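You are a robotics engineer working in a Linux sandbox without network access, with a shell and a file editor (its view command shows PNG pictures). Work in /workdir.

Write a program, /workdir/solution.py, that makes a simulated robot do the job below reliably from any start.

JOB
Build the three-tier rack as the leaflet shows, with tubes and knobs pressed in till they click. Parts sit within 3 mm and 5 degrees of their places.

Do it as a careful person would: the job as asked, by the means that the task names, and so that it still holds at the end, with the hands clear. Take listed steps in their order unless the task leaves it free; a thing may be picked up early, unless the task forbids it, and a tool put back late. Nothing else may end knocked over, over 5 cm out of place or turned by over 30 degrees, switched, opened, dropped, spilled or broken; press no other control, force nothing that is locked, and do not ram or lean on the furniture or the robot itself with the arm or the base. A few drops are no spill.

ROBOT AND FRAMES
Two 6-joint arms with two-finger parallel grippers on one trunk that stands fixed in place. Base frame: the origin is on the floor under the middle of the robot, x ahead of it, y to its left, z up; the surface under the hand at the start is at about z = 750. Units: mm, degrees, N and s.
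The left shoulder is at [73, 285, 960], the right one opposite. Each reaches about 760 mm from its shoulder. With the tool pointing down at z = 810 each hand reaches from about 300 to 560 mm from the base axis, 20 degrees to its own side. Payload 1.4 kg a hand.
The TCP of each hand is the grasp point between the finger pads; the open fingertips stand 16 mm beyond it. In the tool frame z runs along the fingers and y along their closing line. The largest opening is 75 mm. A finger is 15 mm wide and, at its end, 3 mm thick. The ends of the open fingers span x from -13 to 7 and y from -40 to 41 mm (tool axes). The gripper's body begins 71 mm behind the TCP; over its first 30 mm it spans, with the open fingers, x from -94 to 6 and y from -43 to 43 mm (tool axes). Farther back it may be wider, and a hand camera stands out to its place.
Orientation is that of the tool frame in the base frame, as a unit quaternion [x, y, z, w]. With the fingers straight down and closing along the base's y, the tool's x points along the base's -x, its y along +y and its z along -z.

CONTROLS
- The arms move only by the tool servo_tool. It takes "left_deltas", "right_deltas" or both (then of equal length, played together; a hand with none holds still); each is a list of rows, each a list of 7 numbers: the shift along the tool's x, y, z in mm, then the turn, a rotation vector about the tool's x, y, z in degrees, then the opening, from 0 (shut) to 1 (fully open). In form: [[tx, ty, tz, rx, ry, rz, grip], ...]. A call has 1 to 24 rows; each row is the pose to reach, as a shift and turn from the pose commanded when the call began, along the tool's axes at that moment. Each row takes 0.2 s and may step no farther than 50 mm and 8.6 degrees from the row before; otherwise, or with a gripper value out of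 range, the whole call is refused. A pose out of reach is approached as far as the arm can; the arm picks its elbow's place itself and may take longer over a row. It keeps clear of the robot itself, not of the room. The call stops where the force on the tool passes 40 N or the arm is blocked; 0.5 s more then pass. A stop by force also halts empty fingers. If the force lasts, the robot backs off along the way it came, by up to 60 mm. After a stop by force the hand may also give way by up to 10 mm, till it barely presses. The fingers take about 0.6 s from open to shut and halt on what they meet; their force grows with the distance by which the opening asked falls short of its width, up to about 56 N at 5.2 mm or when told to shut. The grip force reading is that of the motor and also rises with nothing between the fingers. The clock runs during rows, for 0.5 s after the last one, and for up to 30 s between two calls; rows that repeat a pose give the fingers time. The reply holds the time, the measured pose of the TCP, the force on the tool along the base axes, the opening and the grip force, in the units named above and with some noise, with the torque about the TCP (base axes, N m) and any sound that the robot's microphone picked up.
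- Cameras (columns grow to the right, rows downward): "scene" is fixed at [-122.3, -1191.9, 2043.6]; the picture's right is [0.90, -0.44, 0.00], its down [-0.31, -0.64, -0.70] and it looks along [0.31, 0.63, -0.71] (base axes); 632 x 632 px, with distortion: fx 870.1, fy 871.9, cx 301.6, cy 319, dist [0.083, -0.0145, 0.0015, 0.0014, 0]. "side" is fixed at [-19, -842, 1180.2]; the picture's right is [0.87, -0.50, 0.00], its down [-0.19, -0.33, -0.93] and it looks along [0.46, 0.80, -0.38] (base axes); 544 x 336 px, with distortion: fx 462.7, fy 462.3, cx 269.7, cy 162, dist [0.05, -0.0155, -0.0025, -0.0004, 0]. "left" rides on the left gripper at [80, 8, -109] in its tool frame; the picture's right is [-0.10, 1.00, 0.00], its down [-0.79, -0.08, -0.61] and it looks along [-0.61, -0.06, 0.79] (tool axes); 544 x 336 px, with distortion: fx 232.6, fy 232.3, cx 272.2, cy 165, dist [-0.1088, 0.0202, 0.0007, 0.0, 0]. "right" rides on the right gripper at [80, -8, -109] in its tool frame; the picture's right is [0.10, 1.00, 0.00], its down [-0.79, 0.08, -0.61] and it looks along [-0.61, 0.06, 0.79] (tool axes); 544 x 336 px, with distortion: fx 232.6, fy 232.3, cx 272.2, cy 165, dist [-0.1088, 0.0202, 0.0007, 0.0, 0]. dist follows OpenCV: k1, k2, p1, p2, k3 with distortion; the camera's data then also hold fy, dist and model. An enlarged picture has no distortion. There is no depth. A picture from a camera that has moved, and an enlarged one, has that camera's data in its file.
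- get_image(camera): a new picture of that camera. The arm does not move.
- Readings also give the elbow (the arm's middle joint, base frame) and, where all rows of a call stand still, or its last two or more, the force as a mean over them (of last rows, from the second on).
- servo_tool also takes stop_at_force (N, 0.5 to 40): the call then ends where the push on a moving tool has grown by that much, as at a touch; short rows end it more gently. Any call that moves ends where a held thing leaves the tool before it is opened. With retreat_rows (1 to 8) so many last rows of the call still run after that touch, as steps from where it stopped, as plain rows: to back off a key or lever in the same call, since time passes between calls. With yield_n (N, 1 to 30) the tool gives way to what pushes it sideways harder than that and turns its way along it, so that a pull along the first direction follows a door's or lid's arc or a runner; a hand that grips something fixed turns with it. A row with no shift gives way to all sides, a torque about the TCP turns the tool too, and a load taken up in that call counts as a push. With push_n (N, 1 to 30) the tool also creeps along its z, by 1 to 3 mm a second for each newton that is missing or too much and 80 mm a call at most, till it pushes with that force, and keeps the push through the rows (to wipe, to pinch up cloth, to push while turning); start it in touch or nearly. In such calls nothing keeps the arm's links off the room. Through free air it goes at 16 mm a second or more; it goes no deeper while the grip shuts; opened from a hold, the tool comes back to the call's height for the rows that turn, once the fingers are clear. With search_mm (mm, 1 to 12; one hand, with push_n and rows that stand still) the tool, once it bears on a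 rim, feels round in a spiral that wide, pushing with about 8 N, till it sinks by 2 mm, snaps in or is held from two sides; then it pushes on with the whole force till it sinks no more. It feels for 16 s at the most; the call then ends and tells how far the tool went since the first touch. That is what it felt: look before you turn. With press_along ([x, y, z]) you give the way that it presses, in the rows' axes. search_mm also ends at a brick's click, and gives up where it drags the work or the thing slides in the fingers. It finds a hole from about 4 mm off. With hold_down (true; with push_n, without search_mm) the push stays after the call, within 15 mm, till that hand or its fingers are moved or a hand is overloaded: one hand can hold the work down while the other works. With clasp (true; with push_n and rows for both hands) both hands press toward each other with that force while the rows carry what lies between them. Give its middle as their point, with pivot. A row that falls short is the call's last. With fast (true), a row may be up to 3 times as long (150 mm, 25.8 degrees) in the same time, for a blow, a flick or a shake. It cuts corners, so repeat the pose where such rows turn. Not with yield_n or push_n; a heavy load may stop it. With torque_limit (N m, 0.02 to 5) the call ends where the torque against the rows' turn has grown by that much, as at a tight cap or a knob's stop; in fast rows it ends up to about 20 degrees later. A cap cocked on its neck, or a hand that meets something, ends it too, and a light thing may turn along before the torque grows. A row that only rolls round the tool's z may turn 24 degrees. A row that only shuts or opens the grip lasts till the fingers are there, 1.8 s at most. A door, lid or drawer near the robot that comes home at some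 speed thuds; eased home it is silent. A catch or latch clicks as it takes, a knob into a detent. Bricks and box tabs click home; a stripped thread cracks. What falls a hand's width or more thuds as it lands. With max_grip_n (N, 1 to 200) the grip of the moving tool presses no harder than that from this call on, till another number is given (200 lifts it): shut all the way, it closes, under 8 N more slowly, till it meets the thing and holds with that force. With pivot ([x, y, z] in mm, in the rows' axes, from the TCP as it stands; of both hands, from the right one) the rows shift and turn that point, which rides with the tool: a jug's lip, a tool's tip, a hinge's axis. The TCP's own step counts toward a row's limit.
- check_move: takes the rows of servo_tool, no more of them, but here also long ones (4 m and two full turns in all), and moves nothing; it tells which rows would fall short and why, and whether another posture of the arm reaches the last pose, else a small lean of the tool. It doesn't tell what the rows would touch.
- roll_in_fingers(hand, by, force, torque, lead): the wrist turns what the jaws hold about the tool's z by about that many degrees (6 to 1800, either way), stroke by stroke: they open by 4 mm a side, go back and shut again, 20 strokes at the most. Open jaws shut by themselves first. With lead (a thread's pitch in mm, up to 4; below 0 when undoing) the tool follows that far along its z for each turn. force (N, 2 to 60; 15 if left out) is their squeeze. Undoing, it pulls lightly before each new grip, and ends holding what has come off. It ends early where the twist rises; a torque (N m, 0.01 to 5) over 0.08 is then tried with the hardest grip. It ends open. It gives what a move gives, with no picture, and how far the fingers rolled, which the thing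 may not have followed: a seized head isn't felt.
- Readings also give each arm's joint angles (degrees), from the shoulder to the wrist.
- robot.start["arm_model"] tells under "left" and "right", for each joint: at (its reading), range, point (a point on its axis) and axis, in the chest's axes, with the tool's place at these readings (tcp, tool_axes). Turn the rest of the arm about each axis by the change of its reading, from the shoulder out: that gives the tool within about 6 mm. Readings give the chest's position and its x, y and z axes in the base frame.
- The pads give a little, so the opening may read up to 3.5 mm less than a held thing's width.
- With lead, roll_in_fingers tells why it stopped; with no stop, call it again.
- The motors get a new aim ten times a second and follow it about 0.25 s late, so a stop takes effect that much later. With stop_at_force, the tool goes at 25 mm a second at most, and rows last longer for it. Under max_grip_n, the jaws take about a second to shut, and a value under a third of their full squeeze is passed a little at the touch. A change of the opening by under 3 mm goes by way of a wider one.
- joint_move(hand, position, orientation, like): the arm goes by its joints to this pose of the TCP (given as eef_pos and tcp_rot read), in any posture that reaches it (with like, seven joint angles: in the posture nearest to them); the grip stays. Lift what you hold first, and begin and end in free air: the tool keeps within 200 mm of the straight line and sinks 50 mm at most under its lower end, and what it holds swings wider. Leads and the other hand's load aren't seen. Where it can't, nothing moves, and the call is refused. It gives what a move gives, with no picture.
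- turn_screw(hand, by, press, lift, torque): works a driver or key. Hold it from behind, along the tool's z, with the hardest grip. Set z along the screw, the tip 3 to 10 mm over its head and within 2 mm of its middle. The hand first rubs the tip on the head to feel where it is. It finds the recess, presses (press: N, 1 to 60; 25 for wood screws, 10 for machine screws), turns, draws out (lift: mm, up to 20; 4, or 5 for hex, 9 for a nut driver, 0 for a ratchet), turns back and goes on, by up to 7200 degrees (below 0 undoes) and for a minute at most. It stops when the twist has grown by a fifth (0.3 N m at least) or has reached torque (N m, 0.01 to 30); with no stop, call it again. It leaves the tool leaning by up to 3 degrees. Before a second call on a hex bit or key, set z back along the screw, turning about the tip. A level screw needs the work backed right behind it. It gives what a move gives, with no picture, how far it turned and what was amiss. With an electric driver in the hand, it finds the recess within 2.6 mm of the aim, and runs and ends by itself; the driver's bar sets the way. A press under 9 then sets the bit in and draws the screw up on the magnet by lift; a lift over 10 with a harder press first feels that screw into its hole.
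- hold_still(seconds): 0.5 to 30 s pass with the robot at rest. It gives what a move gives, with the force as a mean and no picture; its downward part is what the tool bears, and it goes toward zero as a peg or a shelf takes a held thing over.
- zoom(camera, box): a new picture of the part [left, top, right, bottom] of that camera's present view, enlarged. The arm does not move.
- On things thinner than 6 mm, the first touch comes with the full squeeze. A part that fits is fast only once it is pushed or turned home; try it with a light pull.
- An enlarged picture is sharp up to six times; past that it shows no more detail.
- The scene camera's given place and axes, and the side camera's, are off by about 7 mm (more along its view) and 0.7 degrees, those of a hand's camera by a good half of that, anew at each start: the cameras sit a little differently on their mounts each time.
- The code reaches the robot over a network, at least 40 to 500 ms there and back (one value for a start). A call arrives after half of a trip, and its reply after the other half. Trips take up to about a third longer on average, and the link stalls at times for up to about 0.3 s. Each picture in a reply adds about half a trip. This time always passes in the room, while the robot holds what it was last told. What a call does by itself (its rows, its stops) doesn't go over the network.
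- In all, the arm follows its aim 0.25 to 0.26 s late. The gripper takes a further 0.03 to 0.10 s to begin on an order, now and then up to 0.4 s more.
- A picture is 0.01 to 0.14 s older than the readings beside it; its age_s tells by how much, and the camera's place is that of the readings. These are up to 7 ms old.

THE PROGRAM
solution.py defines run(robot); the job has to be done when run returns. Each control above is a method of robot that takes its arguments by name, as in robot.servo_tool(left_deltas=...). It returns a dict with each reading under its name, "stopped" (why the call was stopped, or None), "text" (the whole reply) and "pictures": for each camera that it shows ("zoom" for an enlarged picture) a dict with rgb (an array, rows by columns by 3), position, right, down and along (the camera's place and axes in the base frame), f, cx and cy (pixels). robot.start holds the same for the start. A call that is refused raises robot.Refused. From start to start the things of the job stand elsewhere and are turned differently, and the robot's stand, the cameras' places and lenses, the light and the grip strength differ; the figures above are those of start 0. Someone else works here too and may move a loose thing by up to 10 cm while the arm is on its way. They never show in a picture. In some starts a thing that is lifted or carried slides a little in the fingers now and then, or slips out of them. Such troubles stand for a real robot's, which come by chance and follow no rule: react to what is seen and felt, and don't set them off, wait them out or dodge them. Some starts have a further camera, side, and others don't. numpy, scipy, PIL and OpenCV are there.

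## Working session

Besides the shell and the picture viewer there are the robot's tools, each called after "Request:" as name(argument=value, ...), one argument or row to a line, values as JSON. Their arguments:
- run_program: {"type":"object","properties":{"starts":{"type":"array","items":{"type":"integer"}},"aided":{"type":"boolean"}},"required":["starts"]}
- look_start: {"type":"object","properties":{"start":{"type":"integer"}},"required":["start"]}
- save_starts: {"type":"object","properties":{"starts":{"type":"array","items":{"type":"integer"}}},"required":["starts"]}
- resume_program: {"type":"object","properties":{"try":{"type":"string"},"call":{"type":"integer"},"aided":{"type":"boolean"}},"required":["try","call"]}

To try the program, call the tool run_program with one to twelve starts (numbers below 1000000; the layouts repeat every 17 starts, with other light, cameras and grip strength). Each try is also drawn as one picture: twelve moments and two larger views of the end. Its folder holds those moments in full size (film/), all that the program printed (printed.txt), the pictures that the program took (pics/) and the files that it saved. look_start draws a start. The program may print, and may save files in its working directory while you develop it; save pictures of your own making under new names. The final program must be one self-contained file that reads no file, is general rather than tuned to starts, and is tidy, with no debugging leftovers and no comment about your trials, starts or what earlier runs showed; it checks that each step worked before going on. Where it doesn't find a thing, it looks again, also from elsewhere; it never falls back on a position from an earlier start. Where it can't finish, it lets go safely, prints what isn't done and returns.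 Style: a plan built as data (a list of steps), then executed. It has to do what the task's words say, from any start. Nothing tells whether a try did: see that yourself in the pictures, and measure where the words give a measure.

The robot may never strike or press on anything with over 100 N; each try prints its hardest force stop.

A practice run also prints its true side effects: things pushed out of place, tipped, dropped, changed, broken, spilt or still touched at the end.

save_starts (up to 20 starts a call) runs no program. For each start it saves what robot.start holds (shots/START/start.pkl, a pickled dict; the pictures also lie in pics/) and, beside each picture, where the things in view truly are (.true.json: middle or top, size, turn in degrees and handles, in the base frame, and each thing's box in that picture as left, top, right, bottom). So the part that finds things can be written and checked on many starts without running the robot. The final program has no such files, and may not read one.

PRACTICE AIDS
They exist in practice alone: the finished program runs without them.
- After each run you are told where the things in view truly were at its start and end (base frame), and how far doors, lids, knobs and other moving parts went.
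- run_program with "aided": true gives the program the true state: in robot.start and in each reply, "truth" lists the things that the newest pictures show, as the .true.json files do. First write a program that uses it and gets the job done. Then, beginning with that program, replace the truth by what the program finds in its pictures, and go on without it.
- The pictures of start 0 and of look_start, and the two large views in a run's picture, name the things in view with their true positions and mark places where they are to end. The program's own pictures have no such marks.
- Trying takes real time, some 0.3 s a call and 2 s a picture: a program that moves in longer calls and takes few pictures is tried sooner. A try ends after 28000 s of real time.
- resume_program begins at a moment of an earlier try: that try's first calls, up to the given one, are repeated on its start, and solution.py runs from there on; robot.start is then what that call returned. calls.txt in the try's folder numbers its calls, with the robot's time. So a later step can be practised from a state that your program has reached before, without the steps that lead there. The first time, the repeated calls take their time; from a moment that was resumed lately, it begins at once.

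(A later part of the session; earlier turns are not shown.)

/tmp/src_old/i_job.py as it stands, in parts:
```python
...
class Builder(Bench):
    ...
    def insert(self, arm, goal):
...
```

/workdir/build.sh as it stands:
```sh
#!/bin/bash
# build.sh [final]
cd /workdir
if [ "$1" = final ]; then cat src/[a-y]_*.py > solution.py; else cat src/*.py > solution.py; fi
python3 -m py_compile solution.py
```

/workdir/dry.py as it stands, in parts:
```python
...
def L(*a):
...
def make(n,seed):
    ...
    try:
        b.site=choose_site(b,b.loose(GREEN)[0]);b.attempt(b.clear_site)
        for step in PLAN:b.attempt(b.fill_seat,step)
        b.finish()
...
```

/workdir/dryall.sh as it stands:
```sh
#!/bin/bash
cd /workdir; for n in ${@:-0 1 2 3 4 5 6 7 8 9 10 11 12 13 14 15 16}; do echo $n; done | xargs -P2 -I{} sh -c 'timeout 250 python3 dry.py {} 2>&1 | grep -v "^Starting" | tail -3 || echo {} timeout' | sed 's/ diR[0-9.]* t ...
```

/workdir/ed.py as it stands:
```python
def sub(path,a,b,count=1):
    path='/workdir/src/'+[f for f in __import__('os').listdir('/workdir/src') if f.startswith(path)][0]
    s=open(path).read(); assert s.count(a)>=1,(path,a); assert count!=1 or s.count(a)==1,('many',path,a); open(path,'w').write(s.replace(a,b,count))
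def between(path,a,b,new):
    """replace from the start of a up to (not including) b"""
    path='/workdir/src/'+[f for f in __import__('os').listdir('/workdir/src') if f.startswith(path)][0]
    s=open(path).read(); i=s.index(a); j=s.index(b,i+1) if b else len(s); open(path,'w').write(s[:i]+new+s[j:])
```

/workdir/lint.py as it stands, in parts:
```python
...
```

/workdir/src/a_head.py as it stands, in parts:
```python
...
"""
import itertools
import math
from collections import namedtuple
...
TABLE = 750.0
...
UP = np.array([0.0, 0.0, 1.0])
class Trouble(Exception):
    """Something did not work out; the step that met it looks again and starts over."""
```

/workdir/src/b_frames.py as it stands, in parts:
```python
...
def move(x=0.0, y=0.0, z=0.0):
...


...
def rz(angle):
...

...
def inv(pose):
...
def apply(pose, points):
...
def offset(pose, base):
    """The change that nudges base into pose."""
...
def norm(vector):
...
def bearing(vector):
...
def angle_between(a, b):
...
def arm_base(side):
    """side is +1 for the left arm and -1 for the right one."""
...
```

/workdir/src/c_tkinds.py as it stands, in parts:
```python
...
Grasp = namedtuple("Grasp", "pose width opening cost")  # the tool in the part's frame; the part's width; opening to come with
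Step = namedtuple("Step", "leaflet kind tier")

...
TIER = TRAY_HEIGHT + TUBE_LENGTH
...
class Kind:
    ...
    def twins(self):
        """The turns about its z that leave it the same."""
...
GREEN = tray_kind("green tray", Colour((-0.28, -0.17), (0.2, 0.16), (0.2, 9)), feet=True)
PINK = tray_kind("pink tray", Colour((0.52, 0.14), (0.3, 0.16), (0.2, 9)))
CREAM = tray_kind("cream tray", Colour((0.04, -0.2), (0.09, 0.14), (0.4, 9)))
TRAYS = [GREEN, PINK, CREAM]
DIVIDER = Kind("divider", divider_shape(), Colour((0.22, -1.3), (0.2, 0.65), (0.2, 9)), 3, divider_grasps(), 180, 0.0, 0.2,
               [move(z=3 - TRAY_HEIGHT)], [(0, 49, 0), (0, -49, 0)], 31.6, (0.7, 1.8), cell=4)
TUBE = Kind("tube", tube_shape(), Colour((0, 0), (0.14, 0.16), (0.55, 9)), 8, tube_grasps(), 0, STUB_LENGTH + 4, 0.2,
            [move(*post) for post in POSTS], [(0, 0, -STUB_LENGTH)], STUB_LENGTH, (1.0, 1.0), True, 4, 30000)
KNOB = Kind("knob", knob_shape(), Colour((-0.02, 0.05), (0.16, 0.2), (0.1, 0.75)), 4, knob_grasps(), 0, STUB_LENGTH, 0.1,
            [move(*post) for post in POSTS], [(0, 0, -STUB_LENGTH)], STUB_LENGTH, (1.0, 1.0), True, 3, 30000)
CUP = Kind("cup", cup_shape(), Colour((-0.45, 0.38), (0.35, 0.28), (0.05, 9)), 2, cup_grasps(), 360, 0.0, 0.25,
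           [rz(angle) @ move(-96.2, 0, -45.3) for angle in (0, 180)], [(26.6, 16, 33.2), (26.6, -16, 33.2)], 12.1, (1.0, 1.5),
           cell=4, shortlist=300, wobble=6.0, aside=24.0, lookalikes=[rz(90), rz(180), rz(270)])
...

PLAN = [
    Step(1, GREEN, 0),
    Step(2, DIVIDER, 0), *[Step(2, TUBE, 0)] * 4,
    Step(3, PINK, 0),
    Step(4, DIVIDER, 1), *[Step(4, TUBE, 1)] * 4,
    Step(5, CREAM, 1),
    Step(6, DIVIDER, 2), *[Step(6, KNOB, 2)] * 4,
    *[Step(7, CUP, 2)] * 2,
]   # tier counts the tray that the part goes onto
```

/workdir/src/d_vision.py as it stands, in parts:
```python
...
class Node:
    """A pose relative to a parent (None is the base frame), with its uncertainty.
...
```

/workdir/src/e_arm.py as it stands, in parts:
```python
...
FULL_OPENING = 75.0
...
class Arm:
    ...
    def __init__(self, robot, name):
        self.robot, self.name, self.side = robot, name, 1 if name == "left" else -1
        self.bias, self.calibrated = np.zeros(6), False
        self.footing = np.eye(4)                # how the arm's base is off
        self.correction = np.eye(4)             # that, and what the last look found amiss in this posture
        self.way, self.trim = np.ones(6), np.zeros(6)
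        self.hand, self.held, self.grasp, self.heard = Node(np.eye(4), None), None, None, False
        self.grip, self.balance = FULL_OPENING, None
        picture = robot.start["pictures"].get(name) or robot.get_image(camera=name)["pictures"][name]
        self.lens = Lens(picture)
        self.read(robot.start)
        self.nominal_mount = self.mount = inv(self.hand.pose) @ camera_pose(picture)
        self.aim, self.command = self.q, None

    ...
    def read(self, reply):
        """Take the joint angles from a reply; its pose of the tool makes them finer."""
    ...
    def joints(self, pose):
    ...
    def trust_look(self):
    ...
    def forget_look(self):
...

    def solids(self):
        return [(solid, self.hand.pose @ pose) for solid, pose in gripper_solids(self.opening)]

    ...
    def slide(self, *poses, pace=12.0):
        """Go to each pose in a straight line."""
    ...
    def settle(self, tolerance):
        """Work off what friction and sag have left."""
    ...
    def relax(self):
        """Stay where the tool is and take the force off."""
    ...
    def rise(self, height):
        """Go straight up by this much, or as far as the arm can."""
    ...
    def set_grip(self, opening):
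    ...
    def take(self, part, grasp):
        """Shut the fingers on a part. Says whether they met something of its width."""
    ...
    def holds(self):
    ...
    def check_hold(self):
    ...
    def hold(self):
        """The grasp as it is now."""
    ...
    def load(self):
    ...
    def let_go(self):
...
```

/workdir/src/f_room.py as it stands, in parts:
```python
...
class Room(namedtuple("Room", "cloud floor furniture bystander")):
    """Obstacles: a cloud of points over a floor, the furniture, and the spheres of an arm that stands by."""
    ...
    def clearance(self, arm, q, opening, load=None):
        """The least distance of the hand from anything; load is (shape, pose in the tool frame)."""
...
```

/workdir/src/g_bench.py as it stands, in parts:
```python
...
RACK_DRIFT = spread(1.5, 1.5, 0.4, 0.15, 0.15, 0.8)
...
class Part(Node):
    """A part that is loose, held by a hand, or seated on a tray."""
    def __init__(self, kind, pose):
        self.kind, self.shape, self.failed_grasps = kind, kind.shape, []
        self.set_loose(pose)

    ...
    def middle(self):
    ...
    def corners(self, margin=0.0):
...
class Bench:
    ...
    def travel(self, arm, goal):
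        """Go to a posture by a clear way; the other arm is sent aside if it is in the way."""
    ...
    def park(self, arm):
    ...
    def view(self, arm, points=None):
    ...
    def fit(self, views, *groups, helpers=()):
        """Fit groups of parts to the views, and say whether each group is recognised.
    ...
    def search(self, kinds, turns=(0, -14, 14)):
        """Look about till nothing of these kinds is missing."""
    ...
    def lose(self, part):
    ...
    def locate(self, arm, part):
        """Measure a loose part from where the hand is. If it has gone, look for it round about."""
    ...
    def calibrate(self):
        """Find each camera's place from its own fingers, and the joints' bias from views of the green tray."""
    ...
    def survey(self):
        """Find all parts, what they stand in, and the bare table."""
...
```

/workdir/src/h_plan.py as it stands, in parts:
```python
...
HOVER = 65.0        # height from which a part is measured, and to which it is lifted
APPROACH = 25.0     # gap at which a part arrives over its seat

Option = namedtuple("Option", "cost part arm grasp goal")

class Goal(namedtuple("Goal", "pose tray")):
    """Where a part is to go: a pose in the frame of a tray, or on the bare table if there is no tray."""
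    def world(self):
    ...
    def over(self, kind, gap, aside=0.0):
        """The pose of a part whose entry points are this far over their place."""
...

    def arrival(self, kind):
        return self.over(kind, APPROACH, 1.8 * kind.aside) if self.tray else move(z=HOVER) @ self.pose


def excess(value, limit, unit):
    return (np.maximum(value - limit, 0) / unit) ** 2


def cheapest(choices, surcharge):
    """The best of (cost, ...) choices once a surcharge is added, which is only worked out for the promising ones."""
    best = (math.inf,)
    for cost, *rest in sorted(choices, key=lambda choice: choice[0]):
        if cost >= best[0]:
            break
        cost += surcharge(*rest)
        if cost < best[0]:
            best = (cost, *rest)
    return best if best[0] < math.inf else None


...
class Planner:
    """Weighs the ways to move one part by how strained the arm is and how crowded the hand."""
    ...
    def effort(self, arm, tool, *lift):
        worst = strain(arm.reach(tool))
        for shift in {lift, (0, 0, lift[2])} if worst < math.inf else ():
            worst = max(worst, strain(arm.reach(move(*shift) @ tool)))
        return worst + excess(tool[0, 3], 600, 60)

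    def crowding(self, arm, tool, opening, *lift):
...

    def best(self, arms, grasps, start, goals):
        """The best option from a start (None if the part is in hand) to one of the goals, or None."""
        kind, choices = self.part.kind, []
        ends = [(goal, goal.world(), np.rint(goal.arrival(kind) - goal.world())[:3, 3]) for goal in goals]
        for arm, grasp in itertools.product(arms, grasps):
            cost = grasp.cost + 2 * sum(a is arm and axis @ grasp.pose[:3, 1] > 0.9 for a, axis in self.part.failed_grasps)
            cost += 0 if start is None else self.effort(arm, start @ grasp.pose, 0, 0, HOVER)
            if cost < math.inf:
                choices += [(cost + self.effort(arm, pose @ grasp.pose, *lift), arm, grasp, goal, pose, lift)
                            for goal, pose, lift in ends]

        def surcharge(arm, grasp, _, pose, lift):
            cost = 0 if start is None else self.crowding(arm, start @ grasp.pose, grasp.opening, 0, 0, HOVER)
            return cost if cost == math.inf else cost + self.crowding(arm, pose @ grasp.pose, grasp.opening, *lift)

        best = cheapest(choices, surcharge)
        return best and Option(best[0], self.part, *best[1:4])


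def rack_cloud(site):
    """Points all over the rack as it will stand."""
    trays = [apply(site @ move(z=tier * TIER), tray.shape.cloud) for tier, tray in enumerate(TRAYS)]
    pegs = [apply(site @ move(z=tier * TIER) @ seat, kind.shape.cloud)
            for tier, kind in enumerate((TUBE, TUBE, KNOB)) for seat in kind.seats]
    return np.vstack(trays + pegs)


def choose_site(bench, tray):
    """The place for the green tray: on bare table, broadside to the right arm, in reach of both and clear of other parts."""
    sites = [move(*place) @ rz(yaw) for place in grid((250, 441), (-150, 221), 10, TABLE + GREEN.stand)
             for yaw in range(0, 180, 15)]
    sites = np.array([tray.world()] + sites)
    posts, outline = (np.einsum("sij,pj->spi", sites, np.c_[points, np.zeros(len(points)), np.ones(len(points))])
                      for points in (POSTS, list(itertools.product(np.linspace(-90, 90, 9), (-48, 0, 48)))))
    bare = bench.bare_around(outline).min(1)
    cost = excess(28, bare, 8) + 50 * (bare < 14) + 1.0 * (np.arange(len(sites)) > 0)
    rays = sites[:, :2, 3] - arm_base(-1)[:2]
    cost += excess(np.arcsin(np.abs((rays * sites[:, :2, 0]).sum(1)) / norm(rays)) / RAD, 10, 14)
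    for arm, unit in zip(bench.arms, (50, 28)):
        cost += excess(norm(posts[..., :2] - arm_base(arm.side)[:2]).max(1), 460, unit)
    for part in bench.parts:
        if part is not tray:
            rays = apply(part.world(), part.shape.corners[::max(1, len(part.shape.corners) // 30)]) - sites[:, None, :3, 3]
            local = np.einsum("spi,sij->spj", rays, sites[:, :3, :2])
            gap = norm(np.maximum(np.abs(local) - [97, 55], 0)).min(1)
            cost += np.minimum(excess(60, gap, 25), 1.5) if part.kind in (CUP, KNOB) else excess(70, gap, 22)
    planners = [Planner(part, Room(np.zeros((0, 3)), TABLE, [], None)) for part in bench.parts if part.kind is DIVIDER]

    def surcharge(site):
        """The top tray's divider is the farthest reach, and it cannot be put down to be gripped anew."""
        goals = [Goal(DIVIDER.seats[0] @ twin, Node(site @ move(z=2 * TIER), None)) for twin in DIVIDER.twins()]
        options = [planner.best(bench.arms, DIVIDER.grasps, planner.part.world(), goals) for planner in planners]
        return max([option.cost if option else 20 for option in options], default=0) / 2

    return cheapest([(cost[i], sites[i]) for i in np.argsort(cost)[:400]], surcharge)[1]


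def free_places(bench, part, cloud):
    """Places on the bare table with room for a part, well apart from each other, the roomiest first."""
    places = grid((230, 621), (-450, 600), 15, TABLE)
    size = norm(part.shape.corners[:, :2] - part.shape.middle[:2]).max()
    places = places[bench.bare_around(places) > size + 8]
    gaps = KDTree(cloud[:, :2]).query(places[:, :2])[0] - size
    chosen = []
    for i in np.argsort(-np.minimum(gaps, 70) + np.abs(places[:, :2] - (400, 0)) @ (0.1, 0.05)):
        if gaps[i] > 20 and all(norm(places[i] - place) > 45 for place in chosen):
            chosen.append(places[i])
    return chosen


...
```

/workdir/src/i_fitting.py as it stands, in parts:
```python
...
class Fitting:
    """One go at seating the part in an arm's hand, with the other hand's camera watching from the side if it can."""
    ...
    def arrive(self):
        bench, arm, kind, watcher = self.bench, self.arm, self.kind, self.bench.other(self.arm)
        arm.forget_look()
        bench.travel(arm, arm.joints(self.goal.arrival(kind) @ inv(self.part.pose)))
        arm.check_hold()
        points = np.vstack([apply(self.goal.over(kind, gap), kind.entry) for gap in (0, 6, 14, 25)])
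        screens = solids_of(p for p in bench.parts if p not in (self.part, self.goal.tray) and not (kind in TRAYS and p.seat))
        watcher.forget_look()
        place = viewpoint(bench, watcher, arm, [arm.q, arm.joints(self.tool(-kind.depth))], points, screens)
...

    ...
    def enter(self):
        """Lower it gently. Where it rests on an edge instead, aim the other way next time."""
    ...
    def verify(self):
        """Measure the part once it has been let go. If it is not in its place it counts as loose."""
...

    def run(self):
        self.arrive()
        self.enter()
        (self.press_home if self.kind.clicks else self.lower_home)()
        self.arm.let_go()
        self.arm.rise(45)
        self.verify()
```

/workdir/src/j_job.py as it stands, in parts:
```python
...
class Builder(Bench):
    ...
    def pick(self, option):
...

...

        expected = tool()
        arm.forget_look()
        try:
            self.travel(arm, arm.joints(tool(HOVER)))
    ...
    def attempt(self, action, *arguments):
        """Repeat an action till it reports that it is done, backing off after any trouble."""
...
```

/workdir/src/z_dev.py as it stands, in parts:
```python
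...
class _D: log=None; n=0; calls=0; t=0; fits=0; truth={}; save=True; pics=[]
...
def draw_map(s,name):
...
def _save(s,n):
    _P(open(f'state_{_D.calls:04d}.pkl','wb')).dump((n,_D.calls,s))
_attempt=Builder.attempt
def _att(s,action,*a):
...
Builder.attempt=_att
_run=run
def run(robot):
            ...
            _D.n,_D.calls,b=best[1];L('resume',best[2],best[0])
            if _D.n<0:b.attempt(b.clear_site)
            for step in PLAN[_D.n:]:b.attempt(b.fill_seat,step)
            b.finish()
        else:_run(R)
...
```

```bash
cd /workdir && python3 - <<'E'
from ed import *
sub('c_tk','Step = namedtuple("Step", "leaflet kind tier")','Step = namedtuple("Step", "action kind tier")             # a method of Builder; the tier of the tray that the part goes onto')
between('c_tk','PLAN = [',None,'''PLAN = [
    Step("clear_site", CUP, 2), Step("clear_site", KNOB, 2),
    Step("found_rack", GREEN, 0),                                           # leaflet, step 1
    Step("lay_ready", CUP, 2), Step("lay_ready", KNOB, 2),
    Step("fill_seat", DIVIDER, 0), *[Step("fill_seat", TUBE, 0)] * 4,       # step 2
    Step("fill_seat", PINK, 0),                                             # step 3
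    Step("fill_seat", DIVIDER, 1), *[Step("fill_seat", TUBE, 1)] * 4,       # step 4
    Step("fill_seat", CREAM, 1),                                            # step 5
    Step("fill_seat", DIVIDER, 2), *[Step("fill_seat", KNOB, 2)] * 4,       # step 6
    *[Step("fill_seat", CUP, 2)] * 2,                                       # step 7
]


''')
sub('e_','''        self.grip, self.balance = FULL_OPENING, None
''','''        self.grip, self.balance, self.setbacks = FULL_OPENING, None, []
''')
sub('e_','''    def solids(self):''','''    @contextlib.contextmanager
    def heading_for(self, pose):
        """Note a pose of the tool at which, or on the way to which, something goes wrong."""
        self.forget_look()
        try:
            yield
        except Trouble:
            self.setbacks.append(pose)
            raise

    def setbacks_near(self, pose):
        return sum(norm(change[:3]) < 25 and norm(change[3:]) < 25 for other in self.setbacks for change in [offset(other, pose)])

    def solids(self):''')
sub('a_','import itertools\n','import contextlib\nimport itertools\n')
sub('g_','self.kind, self.shape, self.failed_grasps = kind, kind.shape, []','self.kind, self.shape = kind, kind.shape')
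sub('h_','''        return worst + excess(tool[0, 3], 600, 60)''','''        return worst if worst == math.inf else worst + excess(tool[0, 3], 600, 60) + 3 * arm.setbacks_near(tool)''')
sub('h_','''            cost = grasp.cost + 2 * sum(a is arm and axis @ grasp.pose[:3, 1] > 0.9 for a, axis in self.part.failed_grasps)
            cost += 0 if start is None else self.effort(arm, start @ grasp.pose, 0, 0, HOVER)
''','''            cost = grasp.cost + (0 if start is None else self.effort(arm, start @ grasp.pose, 0, 0, HOVER))
''')
between('h_','def rack_cloud','def choose_site','''def rack_cloud(site, knobs=True):
    """Points all over the rack as it will stand."""
    trays = [apply(site @ move(z=tier * TIER), tray.shape.cloud) for tier, tray in enumerate(TRAYS)]
    pegs = [apply(site @ move(z=tier * TIER) @ seat, kind.shape.cloud)
            for tier, kind in enumerate([TUBE, TUBE] + [KNOB] * knobs) for seat in kind.seats]
    return np.vstack(trays + pegs)


def seat_goals(kind, tray, taken=()):
    """For each free seat the goals that fill it. Pegs begin far from the right arm; cups near it, where only it reaches."""
    free = [seat for seat in kind.seats if all(norm(seat[:3, 3] - part.pose[:3, 3]) > 10 for part in taken)]
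    free.sort(key=lambda seat: norm((tray.world() @ seat)[:2, 3] - arm_base(-1)[:2]), reverse=kind is not CUP)
    return [[Goal(seat @ twin, tray) for twin in kind.twins()] for seat in free]


def top_tray(site):
    return Node(site @ move(z=2 * TIER), None)


''')
between('h_','    planners = [Planner(part, Room(np.zeros','def free_places','''    empty = Room(np.zeros((0, 3)), TABLE, [], None)
    errands = [(Planner(part, empty), part.world()) for part in bench.parts if part.kind is DIVIDER]
    errands.append((Planner(Part(CUP, np.eye(4)), empty), None))

    def surcharge(site):
        """The top tier is the farthest reach, and a divider cannot be put down to be gripped anew."""
        options = [planner.best(bench.arms, planner.part.kind.grasps, start, goals)
                   for planner, start in errands for goals in seat_goals(planner.part.kind, top_tray(site))]
        return max(option.cost if option else 20 for option in options) / 2

    return cheapest([(cost[i], sites[i]) for i in np.argsort(cost)[:400]], surcharge)[1]


''')
sub('i_','''        arm.forget_look()
        bench.travel(arm, arm.joints(self.goal''','''        bench.travel(arm, arm.joints(self.goal''')
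between('i_','    def run(self)',None,'''    def run(self):
        with self.arm.heading_for(self.goal.world() @ inv(self.part.pose)):
            self.arrive()
            self.enter()
            (self.press_home if self.kind.clicks else self.lower_home)()
        self.arm.let_go()
        self.arm.rise(45)
        self.verify()


''')
open('/workdir/src/j_job.py','w').write('''# ---------------------------------------------------------------- the job

ROUNDS, TROUBLES = 16, 7    # for one step
HANDY, AWKWARD = 6.0, 9.0   # costs up to which a move counts as easy, and as bearable
LOST_CAUSE = 30.0


def by_cost(options):
    return min(filter(None, options), key=lambda option: option.cost, default=None)


class Builder(Bench):
    def __init__(self, robot):
        super().__init__(robot)
        self.site, self.trays = None, []

    def loose(self, kind):
        return [part for part in self.parts if part.kind is kind and part.parent is None and part.seat is None]

    def holder(self):
        return next((arm for arm in self.arms if arm.held), None)

    # ---- deciding

    def planner(self, part, foresee=False):
        """A planner for a part on the bench as it is, or as it will be once the rack stands."""
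        room = self.room([part, *(TRAYS and [p for p in self.parts if p.kind not in (CUP, KNOB)] * foresee)])
        if foresee:
            room = room._replace(cloud=np.vstack([room.cloud, rack_cloud(self.site, part.kind is CUP)]))
        return Planner(part, room)

    def direct(self, planner, goals):
        """The best way straight to one of the goals, with the part as it stands or as it is held."""
        arm = next((arm for arm in self.arms if arm.held is planner.part), None)
        if arm:
            return planner.best([arm], [arm.hold()], None, goals)
        return planner.best(self.arms, planner.part.kind.grasps, planner.part.world(), goals)

    def detour(self, first, second, goals):
        """The best way to a free place on the table, counting in how the second planner can go on to the goals."""
        kind, options = first.part.kind, []
        for place in free_places(self, first.part, np.vstack([first.room.cloud, second.room.cloud])):
            for angle in range(0, kind.period or 1, 30):
                rest = move(*place) @ move(z=kind.stand) @ rz(angle)
                onward = second.best(self.arms, kind.grasps, rest, goals)
                least = min((option.cost for option in options), default=math.inf)
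                cost = onward.cost if onward else LOST_CAUSE
                if cost < least and (option := self.direct(first, [Goal(rest @ twin, None) for twin in kind.twins()])):
                    options.append(option._replace(cost=cost + option.cost / 2))
            if any(option.cost < 2.5 for option in options):
                break
        return by_cost(options)

    def choose(self, parts, seats):
        """The best way to fill one of the seats with one of the parts, or else to put a part where it is handier."""
        planners = [self.planner(part) for part in sorted(parts, key=lambda p: norm(p.middle() - self.site[:3, 3]))[:4]]
        best = by_cost(option._replace(cost=option.cost + 2 * rank + 0.3 * order)
                       for rank, goals in enumerate(seats) for order, planner in enumerate(planners)
                       if (option := self.direct(planner, goals)))
        for planner in planners:
            if planner.part.kind not in (TUBE, DIVIDER) and (best is None or best.cost > AWKWARD):
                option = self.detour(planner, planner, sum(seats, []))
                best = by_cost([best, option and option._replace(cost=option.cost + 5)])
        if best is None:
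            raise Trouble(f"there is no way to take a {parts[0].kind.name} to its place")
        return best

    def at_hand(self, kind):
        """The parts of a kind to go on with: the one in hand, or else the loose ones."""
        if arm := self.holder():
            return [arm.held]
        if not self.loose(kind):
            self.search([kind])
        if not self.loose(kind):
            raise Trouble(f"no {kind.name} is to be seen")
        return self.loose(kind)

    # ---- taking and letting go

    def pick(self, option):
        """Measure the part from above and take it. Says whether it was still where the option assumed."""
        arm, part, grasp = option.arm, option.part, option.grasp

        def tool(height=0.0):
            return move(z=height) @ part.world() @ grasp.pose

        def stayed(expected, shift):
            change = offset(tool(), expected)
            return norm(change[:3]) < shift and norm(change[3:]) < 7

        expected = tool()
        with arm.heading_for(expected):
            self.travel(arm, arm.joints(tool(HOVER)))
            arm.set_grip(grasp.opening)
            if self.locate(arm, part) is not part or not stayed(expected, 12):
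                return False
            arm.trust_look()
            expected = tool()
            arm.slide(tool(HOVER - 15), tool())
            arm.settle(1.5)
            if self.fit([self.view(arm, part.corners(12))], [part]) and not stayed(expected, 5):
                arm.rise(HOVER)
                return False
            if not arm.take(part, grasp):
                arm.rise(HOVER)
                raise Trouble(f"the fingers did not close on the {part.kind.name}")
        arm.rise(HOVER)
        arm.check_hold()
        self.fit([self.view(arm, part.corners(12))], [part])
        return True

    def set_down(self, arm, goal):
        """Stand the part in hand on the table, and measure it there."""
        part = arm.held

        def tool(height):
            return move(z=height) @ goal.pose @ inv(part.pose)

        with arm.heading_for(tool(0)):
            self.travel(arm, arm.joints(tool(HOVER)))
            arm.check_hold()
            self.fit([self.view(arm, part.corners(12))], [part])
            arm.slide(tool(HOVER - 15), tool(12))
            arm.settle(1.5)
            arm.slide(tool(-4), pace=4)
        arm.let_go()
        arm.rise(HOVER)
        self.locate(arm, part)

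    def carry_out(self, option):
        """Take the part, unless it is in hand, and put it where the option says. Says whether it is now seated."""
        if option.arm.held or self.pick(option):
            if option.goal.tray:
                Fitting(self, option.arm, option.goal).run()
                return True
            self.set_down(option.arm, option.goal)
        return False

    # ---- the actions of the plan; each makes one move at most and says whether its step is done

    def clear_site(self, step):
        """Move the parts of a kind out from where the rack is to stand."""
        footprint = KDTree(rack_cloud(self.site)[:, :2])
        for part in self.at_hand(step.kind):
            if part.parent or footprint.query(apply(part.world(), part.shape.cloud)[:, :2])[0].min() < 22:
                goals = sum(seat_goals(step.kind, top_tray(self.site)), [])
                option = self.detour(self.planner(part), self.planner(part, foresee=True), goals)
                if option is None:
                    raise Trouble(f"a {part.kind.name} is in the way and cannot be moved")
                return self.carry_out(option)
        return True

    def found_rack(self, step):
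        """Stand the green tray level at the site."""
        tray, = self.at_hand(step.kind)
        pose = tray.world()
        turn = min(angle_between(pose[:3, 0], sign * self.site[:3, 0]) for sign in (1, -1))
        if tray.parent or norm(pose[:3, 3] - self.site[:3, 3]) > 14 or turn > 8 or angle_between(pose[:3, 2], UP) > 2.5:
            return self.carry_out(self.choose([tray], [[Goal(self.site @ twin, None) for twin in GREEN.twins()]]))
        tray.seat, tray.drift = Goal(pose, None), RACK_DRIFT
        self.site, self.trays = pose, [tray]
        return True

    def lay_ready(self, step):
        """While there is still room, put the parts of a kind where each can go straight to its seat on the top tray."""
        seats = seat_goals(step.kind, top_tray(self.site))
        planners = {part: self.planner(part, foresee=True) for part in self.at_hand(step.kind)}
        for goals in seats[:len(planners)]:
            best = None if self.holder() else by_cost(self.direct(planner, goals) for planner in planners.values())
            if best is None or best.cost > HANDY:
                option = by_cost(self.detour(self.planner(part), planner, goals) for part, planner in planners.items())
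                if option and (self.holder() or option.cost < (best.cost if best else LOST_CAUSE)):
                    return self.carry_out(option)
            if best:
                del planners[best.part]
        return not self.holder()

    def fill_seat(self, step):
        """Put one more part of a kind into its seat."""
        tray = self.trays[step.tier]
        seats = seat_goals(step.kind, tray, [part for part in self.parts if part.parent is tray])
        option = self.choose(self.at_hand(step.kind), seats)
        seated = self.carry_out(option)
        if seated and step.kind in TRAYS:
            self.trays.append(option.part)
        return seated

    # ---- running the plan

    def prepare(self):
        self.calibrate()
        self.survey()
        self.site = choose_site(self, self.at_hand(GREEN)[0])

    def perform(self, step):
        """Repeat a step's action till it is done, backing off after any trouble."""
        troubles = 0
        for _ in range(ROUNDS):
            try:
                self.back_off()
                if getattr(self, step.action)(step):
                    return
            except Trouble as trouble:
                troubles += 1
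                if troubles == TROUBLES:
                    raise
                print("Starting over:", trouble)
        raise Trouble(f"the {step.kind.name} did not get to its place")

    def back_off(self):
        """Get the hands into free air, and look for whatever has been lost."""
        for arm in self.arms:
            if arm.held and not arm.holds():
                self.lose(arm.held)
                arm.held = None
                arm.set_grip(arm.grasp.opening)
            if self.room([arm.held]).clearance(arm, arm.q, arm.opening, arm.load()) < 8:
                arm.relax()
                arm.rise(55)
        if self.lost and not self.holder():
            kinds, self.lost = [part.kind for part in self.lost], []
            self.search(kinds)

    def finish(self):
        for arm in self.arms:
            self.park(arm)


def run(robot):
    builder = Builder(robot)
    builder.prepare()
    for step in PLAN:
        builder.perform(step)
    builder.finish()
''')
sub('j_','''        room = self.room([part, *(TRAYS and [p for p in self.parts if p.kind not in (CUP, KNOB)] * foresee)])
        if foresee:
            room = room._replace(cloud=np.vstack([room.cloud, rack_cloud(self.site, part.kind is CUP)]))
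        return Planner(part, room)
''','''        if not foresee:
            return Planner(part, self.room([part]))
        room = self.room([p for p in self.parts if p is part or p.kind not in (CUP, KNOB)])
        return Planner(part, room._replace(cloud=np.vstack([room.cloud, rack_cloud(self.site, part.kind is CUP)])))
''')
between('z_','_attempt=Builder.attempt','_run=run','''def _act(name):
    f=getattr(Builder,name)
    def act(s,step):
        _save(s,_D.n)
        try:return f(s,step)
        except Trouble as e:L('TROUBLE',repr(e),'|'.join(f.name for f in _tb.extract_tb(e.__traceback__)[1:] if f.name not in('g','f')));raise
    setattr(Builder,name,act)
for _n in {s.action for s in PLAN}:_act(_n)
_perform=Builder.perform
def _per(s,step):
    if _D.n<0:draw_map(s,'map.png');L('site',s.site[:3,3],bearing(s.site[:3,0]));_D.n=0
    L('======== STEP',_D.n,step.action,step.kind.name,step.tier)
    _perform(s,step)
    _D.n+=1
    if _D.n>=_D.stop:raise SystemExit
Builder.perform=_per
''')
sub('z_','''            if _D.n<0:b.attempt(b.clear_site)
            for step in PLAN[_D.n:]:b.attempt(b.fill_seat,step)
''','''            for step in PLAN[_D.n:]:b.perform(step)
''')
s=open('dry.py').read().replace(";b.attempt(b.clear_site)","").replace("b.attempt(b.fill_seat,step)","b.perform(step)");open('dry.py','w').write(s)
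E
./build.sh; python3 lint.py; timeout 550 ./dryall.sh 1 2 5 12 13 14
```

```text
undefined set()
unused {'persistent_id', 'persistent_load', 'glob', 'clear_site', 'fill_seat', 'pics', 'found_rack', 'lay_ready'}
no such attr set()
```

```bash
cd /workdir && pkill -f dry.py; sed -i 's/| sed /| sed -u /' dryall.sh; cat > /tmp/w/t.py <<'E'
import sys;sys.path.insert(0,'/workdir')
from dry import *
import cProfile,pstats
b=make(5,0)
def go():
    t=time.time();b.site=choose_site(b,b.loose(GREEN)[0]);print(time.time()-t);S._D.n=0
    for s in PLAN[:5]:b.perform(s);print(time.time()-t,flush=True)
pr=cProfile.Profile();pr.enable()
import signal
def h(*a):raise KeyboardInterrupt
signal.signal(signal.SIGALRM,h);signal.alarm(100)
try:go()
except KeyboardInterrupt:pass
pr.disable();pstats.Stats(pr).sort_stats('cumtime').print_stats(22)
E
V=1 timeout 300 python3 /tmp/w/t.py | cut -c1-170
```

```text
3.147963285446167
======== STEP 0 clear_site cup 2
3.160773754119873
======== STEP 1 clear_site knob 2
3.171818494796753
======== STEP 2 found_rack green tray 0
PICK green tray at [ 371.   50.  773.] left cost 0.7 pick [357.9  -9.5 783.5] hd -41 lean 21 place [322.8 -48.4 783.5] hd -45 lean 21 TABLE
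4.280927419662476
======== STEP 3 lay_ready cup 2
PICK cup at [ 288.  453.  774.] left cost 6.0 pick [ 291.1  430.4  788.8] hd 12 lean 12 place [ 267.9 -107.1  788.8] hd 30 lean 12 TABLE
PICK cup at [ 253.  295.  774.] left cost 7.6 pick [ 253.3  319.1  789. ] hd -26 lean 2 place [ 265.4  217.   789. ] hd -30 lean 2 TABLE
PICK cup at [ 263.5  193.   769.9] right cost 5.9 pick [ 242.3  201.9  784.5] hd 60 lean 21 place [527.3 -68.1 788.5] hd 60 lean 21 TABLE
53.44833064079285
======== STEP 4 lay_ready knob 2
55.76010251045227
         18101766 function calls (17764551 primitive calls) in 55.759 seconds

   Ordered by: cumulative time
   List reduced from 418 to 22 due to restriction <22>

   ncalls  tottime  percall  cumtime  percall filename:lineno(function)
        1    0.005    0.005   55.760   55.760 /tmp/w/t.py:5(go)
        5    0.000    0.000   52.612   10.522 /workdir/solution.py:2231(_per)
        5    0.000    0.000   52.612   10.522 /workdir/solution.py:2097(perform)
        9    0.000    0.000   52.565    5.841 /workdir/solution.py:2224(act)
        5    0.000    0.000   51.460   10.292 /workdir/solution.py:2066(lay_ready)
341677/4823    0.197    0.000   51.305    0.011 {built-in method builtins.min}
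    19/15    0.000    0.000   51.302    3.420 /workdir/solution.py:1910(by_cost)
     2564    1.250    0.000   50.970    0.020 /workdir/solution.py:1677(best)
   330641    1.972    0.000   49.472    0.000 /workdir/solution.py:1647(recall)
        7    0.001    0.000   47.897    6.842 /workdir/solution.py:2073(<genexpr>)
        4    0.067    0.017   47.895   11.974 /workdir/solution.py:1941(detour)
2565/2545    0.052    0.000   33.726    0.013 /workdir/solution.py:1631(cheapest)
     8299    0.102    0.000   33.465    0.004 /workdir/solution.py:1687(surcharge)
     7465    0.366    0.000   33.176    0.004 /workdir/solution.py:1668(crowding)
    17734    6.193    0.000   32.553    0.002 /workdir/solution.py:1180(clearance)
   187155    0.672    0.000   13.745    0.000 /workdir/solution.py:1662(effort)
   256326    0.864    0.000   11.756    0.000 /workdir/solution.py:915(reach)
      804    0.011    0.000   11.546    0.014 /workdir/solution.py:1934(direct)
   823084   10.800    0.000   10.800    0.000 {method 'reduce' of 'numpy.ufunc' objects}
   256526    4.514    0.000    7.669    0.000 /workdir/solution.py:129(inverse)
   159859    0.152    0.000    6.730    0.000 {method 'sum' of 'numpy.ndarray' objects}
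```

```bash
cd /workdir && python3 - <<'E'
from ed import *
between('h_','    def best(self','def rack_cloud','''    def holds(self, arms, goals=None):
        """The pairs (arm, grasp) that can take the part where it is, or let it go at one of the goals."""
        kind = self.part.kind
        holds = [(arm, arm.hold()) for arm in arms if arm.held is self.part and not goals]
        ends = [goal.end(kind) for goal in goals or [Goal(self.part.world(), None)]]
        return holds or [(arm, grasp) for arm, grasp in itertools.product(arms, kind.grasps)
                         if any(self.effort(arm, pose @ grasp.pose, *lift) < math.inf for pose, lift in ends)]

    def best(self, holds, start, goals, roughly=False):
        """The best option from a start (None if the part is in hand) to one of the goals, or None."""
        ends, choices = [(goal, *goal.end(self.part.kind)) for goal in goals], []
        for arm, grasp in holds:
            cost = grasp.cost + (0 if start is None else self.effort(arm, start @ grasp.pose, 0, 0, HOVER))
            if cost < math.inf:
                choices += [(cost + self.effort(arm, pose @ grasp.pose, *lift), arm, grasp, goal, pose, lift)
                            for goal, pose, lift in ends]

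        def surcharge(arm, grasp, _, pose, lift):
            cost = 0 if start is None else self.crowding(arm, start @ grasp.pose, grasp.opening, 0, 0, HOVER)
            return cost if cost == math.inf else cost + self.crowding(arm, pose @ grasp.pose, grasp.opening, *lift)

        best = cheapest(choices, (lambda *_: 0) if roughly else surcharge)
        return best and Option(best[0], self.part, *best[1:4])

    def direct(self, arms, goals):
        """The best way straight to one of the goals, with the part as it stands or as it is held."""
        return self.best(self.holds(arms), self.start(), goals)

    def start(self):
        return None if self.part.parent else self.part.world()

    def detour(self, arms, places, later, goals):
        """The best way to one of these places on the table, counting in how the later planner can go on to the goals."""
        kind, holds, later_holds = self.part.kind, self.holds(arms), later.holds(arms, goals)

        def weigh(rest, roughly=False):
            option = self.best(holds, self.start(), [Goal(rest @ twin, None) for twin in kind.twins()], roughly)
            onward = option and later.best(later_holds, rest, goals, roughly)
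            return option and option._replace(cost=option.cost / 2 + (onward.cost if onward else LOST_CAUSE))

        rests = [move(*place) @ move(z=kind.stand) @ rz(angle) for place in places for angle in range(0, kind.period or 1, 30)]
        choices = [(option.cost, option.cost, rest) for rest in rests if (option := weigh(rest, True))]
        best = cheapest(choices, lambda rough, rest: (option := weigh(rest)) and option.cost - rough or math.inf * (not option))
        return best and weigh(best[2])


''')
between('h_','''        rests = [move(*place)''','def rack_cloud','''        rests = [move(*place) @ move(z=kind.stand) @ rz(angle) for place in places for angle in range(0, kind.period or 1, 30)]
        best = None
        for rough in sorted(filter(None, (weigh(rest, True) for rest in rests)), key=lambda option: option.cost)[:60]:
            if best is None or rough.cost < best.cost - 0.5:
                best = by_cost([best, weigh(rough.goal.pose)])
        return best


''')
sub('h_','''    def arrival(self, kind):
        return self.over(kind, APPROACH, 1.8 * kind.aside) if self.tray else move(z=HOVER) @ self.pose
''','''    def arrival(self, kind):
        return self.over(kind, APPROACH, 1.8 * kind.aside) if self.tray else move(z=HOVER) @ self.pose

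    def end(self, kind):
        """Its pose, and the shift from there to where a part arrives."""
        return self.world(), np.rint(self.arrival(kind) - self.world())[:3, 3]
''')
sub('h_','''def cheapest(''','''def by_cost(options):
    return min(filter(None, options), key=lambda option: option.cost, default=None)


def cheapest(''')
sub('h_','''Option = namedtuple''','''HANDY, AWKWARD, LOST_CAUSE = 6.0, 9.0, 30.0     # costs of a move

Option = namedtuple''')
sub('h_','APPROACH = 25.0     # gap at which a part arrives over its seat\n\n','APPROACH = 25.0     # gap at which a part arrives over its seat\n')
sub('h_','''        options = [planner.best(bench.arms, planner.part.kind.grasps, start, goals)
''','''        options = [planner.best(itertools.product(bench.arms, planner.part.kind.grasps), start, goals)
''')
between('j_','HANDY, AWKWARD','class Builder','\n\n')
between('j_','    def direct(self','    def choose(self','''    def detour(self, planner, later, goals):
        places = free_places(self, planner.part, np.vstack([planner.room.cloud, later.room.cloud]))
        return planner.detour(self.arms, places, later, goals)

''')
sub('j_','self.direct(planner, goals)','planner.direct(self.arms, goals)',2)
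sub('j_','option.cost < (best.cost if best else LOST_CAUSE)','option.cost < (best.cost - 2 if best else LOST_CAUSE)')
E
./build.sh; python3 lint.py;V=1 timeout 300 python3 /tmp/w/t.py | cut -c1-170 | head -32
```

```text
undefined set()
unused {'pics', 'persistent_load', 'clear_site', 'found_rack', 'fill_seat', 'persistent_id', 'glob', 'lay_ready'}
no such attr set()
2.9282169342041016
======== STEP 0 clear_site cup 2
2.9344241619110107
======== STEP 1 clear_site knob 2
2.9396419525146484
======== STEP 2 found_rack green tray 0
PICK green tray at [ 371.   50.  773.] left cost 0.7 pick [357.9  -9.5 783.5] hd -41 lean 21 place [322.8 -48.4 783.5] hd -45 lean 21 TABLE
3.4817700386047363
======== STEP 3 lay_ready cup 2
PICK cup at [ 288.  453.  774.] left cost 6.0 pick [ 291.1  430.4  788.8] hd 12 lean 12 place [ 267.9 -107.1  788.8] hd 30 lean 12 TABLE
14.667589902877808
======== STEP 4 lay_ready knob 2
16.975464582443237
         4684154 function calls (4601360 primitive calls) in 16.974 seconds

   Ordered by: cumulative time
   List reduced from 423 to 22 due to restriction <22>

   ncalls  tottime  percall  cumtime  percall filename:lineno(function)
        1    0.001    0.001   16.976   16.976 /tmp/w/t.py:5(go)
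        5    0.000    0.000   14.047    2.809 /workdir/solution.py:2246(_per)
        5    0.000    0.000   14.047    2.809 /workdir/solution.py:2112(perform)
        7    0.000    0.000   14.024    2.003 /workdir/solution.py:2239(act)
83573/3421    0.037    0.000   13.566    0.004 {built-in method builtins.min}
   190/10    0.001    0.000   13.565    1.356 /workdir/solution.py:1636(by_cost)
        3    0.000    0.000   13.483    4.494 /workdir/solution.py:2081(lay_ready)
     2616    0.319    0.000   13.234    0.005 /workdir/solution.py:1694(best)
    83247    0.470    0.000   12.957    0.000 /workdir/solution.py:1656(recall)
        5    0.000    0.000   10.814    2.163 /workdir/solution.py:2088(<genexpr>)
        3    0.000    0.000   10.813    3.604 /workdir/solution.py:1967(detour)
        3    0.010    0.003   10.668    3.556 /workdir/solution.py:1717(detour)
     1488    0.020    0.000   10.599    0.007 /workdir/solution.py:1721(weigh)
```

```bash
cd /workdir && timeout 570 ./dryall.sh
```

```text
0 ok step 24 50s sim 776s site [340. -10.] 150 noview [] cuR4.9* cuR4.9* grL1.1* cuR4.1* piL1.4 crL2.0 diR0.7 knR4.0 knR4.4 knR4.3 knR3.3 cuR2.6 cuR5.2 set()
1 ok step 24 121s sim 821s site [ 280.   80.] -30 noview [] cuL5.0* knL4.0* grL1.0* diR0.6 tuL0.1 tuR1.4 tuR0.1 tuR1.7 piL2.8 crL1.2 diR2.3 knR5.0 knL5.9 knR4.3 knR6.2 cuR6.1 cuL35.3* cuL20.9* cuR13.1 {"Trouble('there is no clear way for the right hand') fill_seat|carry_out|run|arrive|travel"}
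2 FAIL step 23 164s sim 1028s site [ 320.   80.] -30 noview [] knL3.9* grL0.7* piL3.1 crL1.4 diR1.2 knR5.6 knR5.5 knR6.3 knL5.9 cuL13.6* cuR9.9 cuL35.4* cuL35.1* cuL35.1* cuL35.1* cuL35.1* cuL35.1* cuL35.1* cuL35.1* cuL35.1* cuL35.1* cuL35.1* cuL35.1* cuL35.1* cuL35.1* cuL35.1* cuL35.1* set()
3 ok step 24 129s sim 778s site [340. -10.] -45 noview [] knL4.0* grL0.9* cuL1.6* piL1.8 crL2.2 diR0.6 knR3.7 knR4.1 knR3.3 knL7.0 cuR1.7 cuL11.5* cuR5.4 set()
4 ok step 24 52s sim 750s site [ 340.   10.] -45 noview [] cuR4.6* grL0.9* cuR5.5* piL0.4 crL2.2 diR0.6 knR3.7 knR4.5 knR6.4 knR6.6 cuR4.1 cuR10.7 set()
5 ok step 24 53s sim 757s site [ 340.   10.] 135 noview [] grL0.7* cuL6.0* piL1.5 crL1.6 diR0.6 knL3.6 knR3.9 knR4.7 knR4.9 cuR5.3 cuL13.0* cuR4.6 set()
7 ok step 24 81s sim 753s site [ 330.   20.] -30 noview [] cuR4.5* grR1.6* cuR3.8* piL1.9 crL0.7 diR0.8 knL5.0 knR4.3 knR4.3 knR6.7 cuR4.0 cuR5.1 set()
6 ok step 24 163s sim 804s site [ 330.   30.] 150 noview [] knL3.9* knL3.9* grL0.8* cuL6.2* cuL12.6* piL1.6 crL0.6 diR0.8 knL4.5 knR4.0 knL6.9 knL5.9 cuR6.2 cuR10.4 set()
8 ok step 24 100s sim 823s site [280. -10.] -30 noview [] cuR2.5* knL4.1* grL0.9* cuR3.3* cuR3.5* piL1.6 crL2.0 diR1.9 knR3.8 knR4.1 knR3.8 knL7.8 cuL2.8 cuR2.7 set()
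10 ok step 24 39s sim 779s site [ 340.   10.] 135 noview [] cuL5.2* grL1.3* cuR3.6* cuL6.0* piL1.9 crL2.4 diR0.6 knR4.4 knR4.3 knL5.1 knR6.1 cuR2.6 cuR4.7 set()
9 ok step 24 113s sim 778s site [ 340.   40.] 135 noview [] cuR7.5* cuR2.5* grL0.8* knL4.3* piL1.8 crL0.5 diR1.1 knR4.5 knR4.7 knR4.0 knL6.2 cuR2.4 cuR8.3 set()
11 ok step 24 41s sim 766s site [ 340.    0.] 135 noview [] cuL10.5* grL1.9* cuL2.7* cuR7.3* piL1.8 crL2.2 diR0.5 knR3.8 knR4.1 knR3.9 knR6.4 cuR3.0 cuR8.5 set()
```

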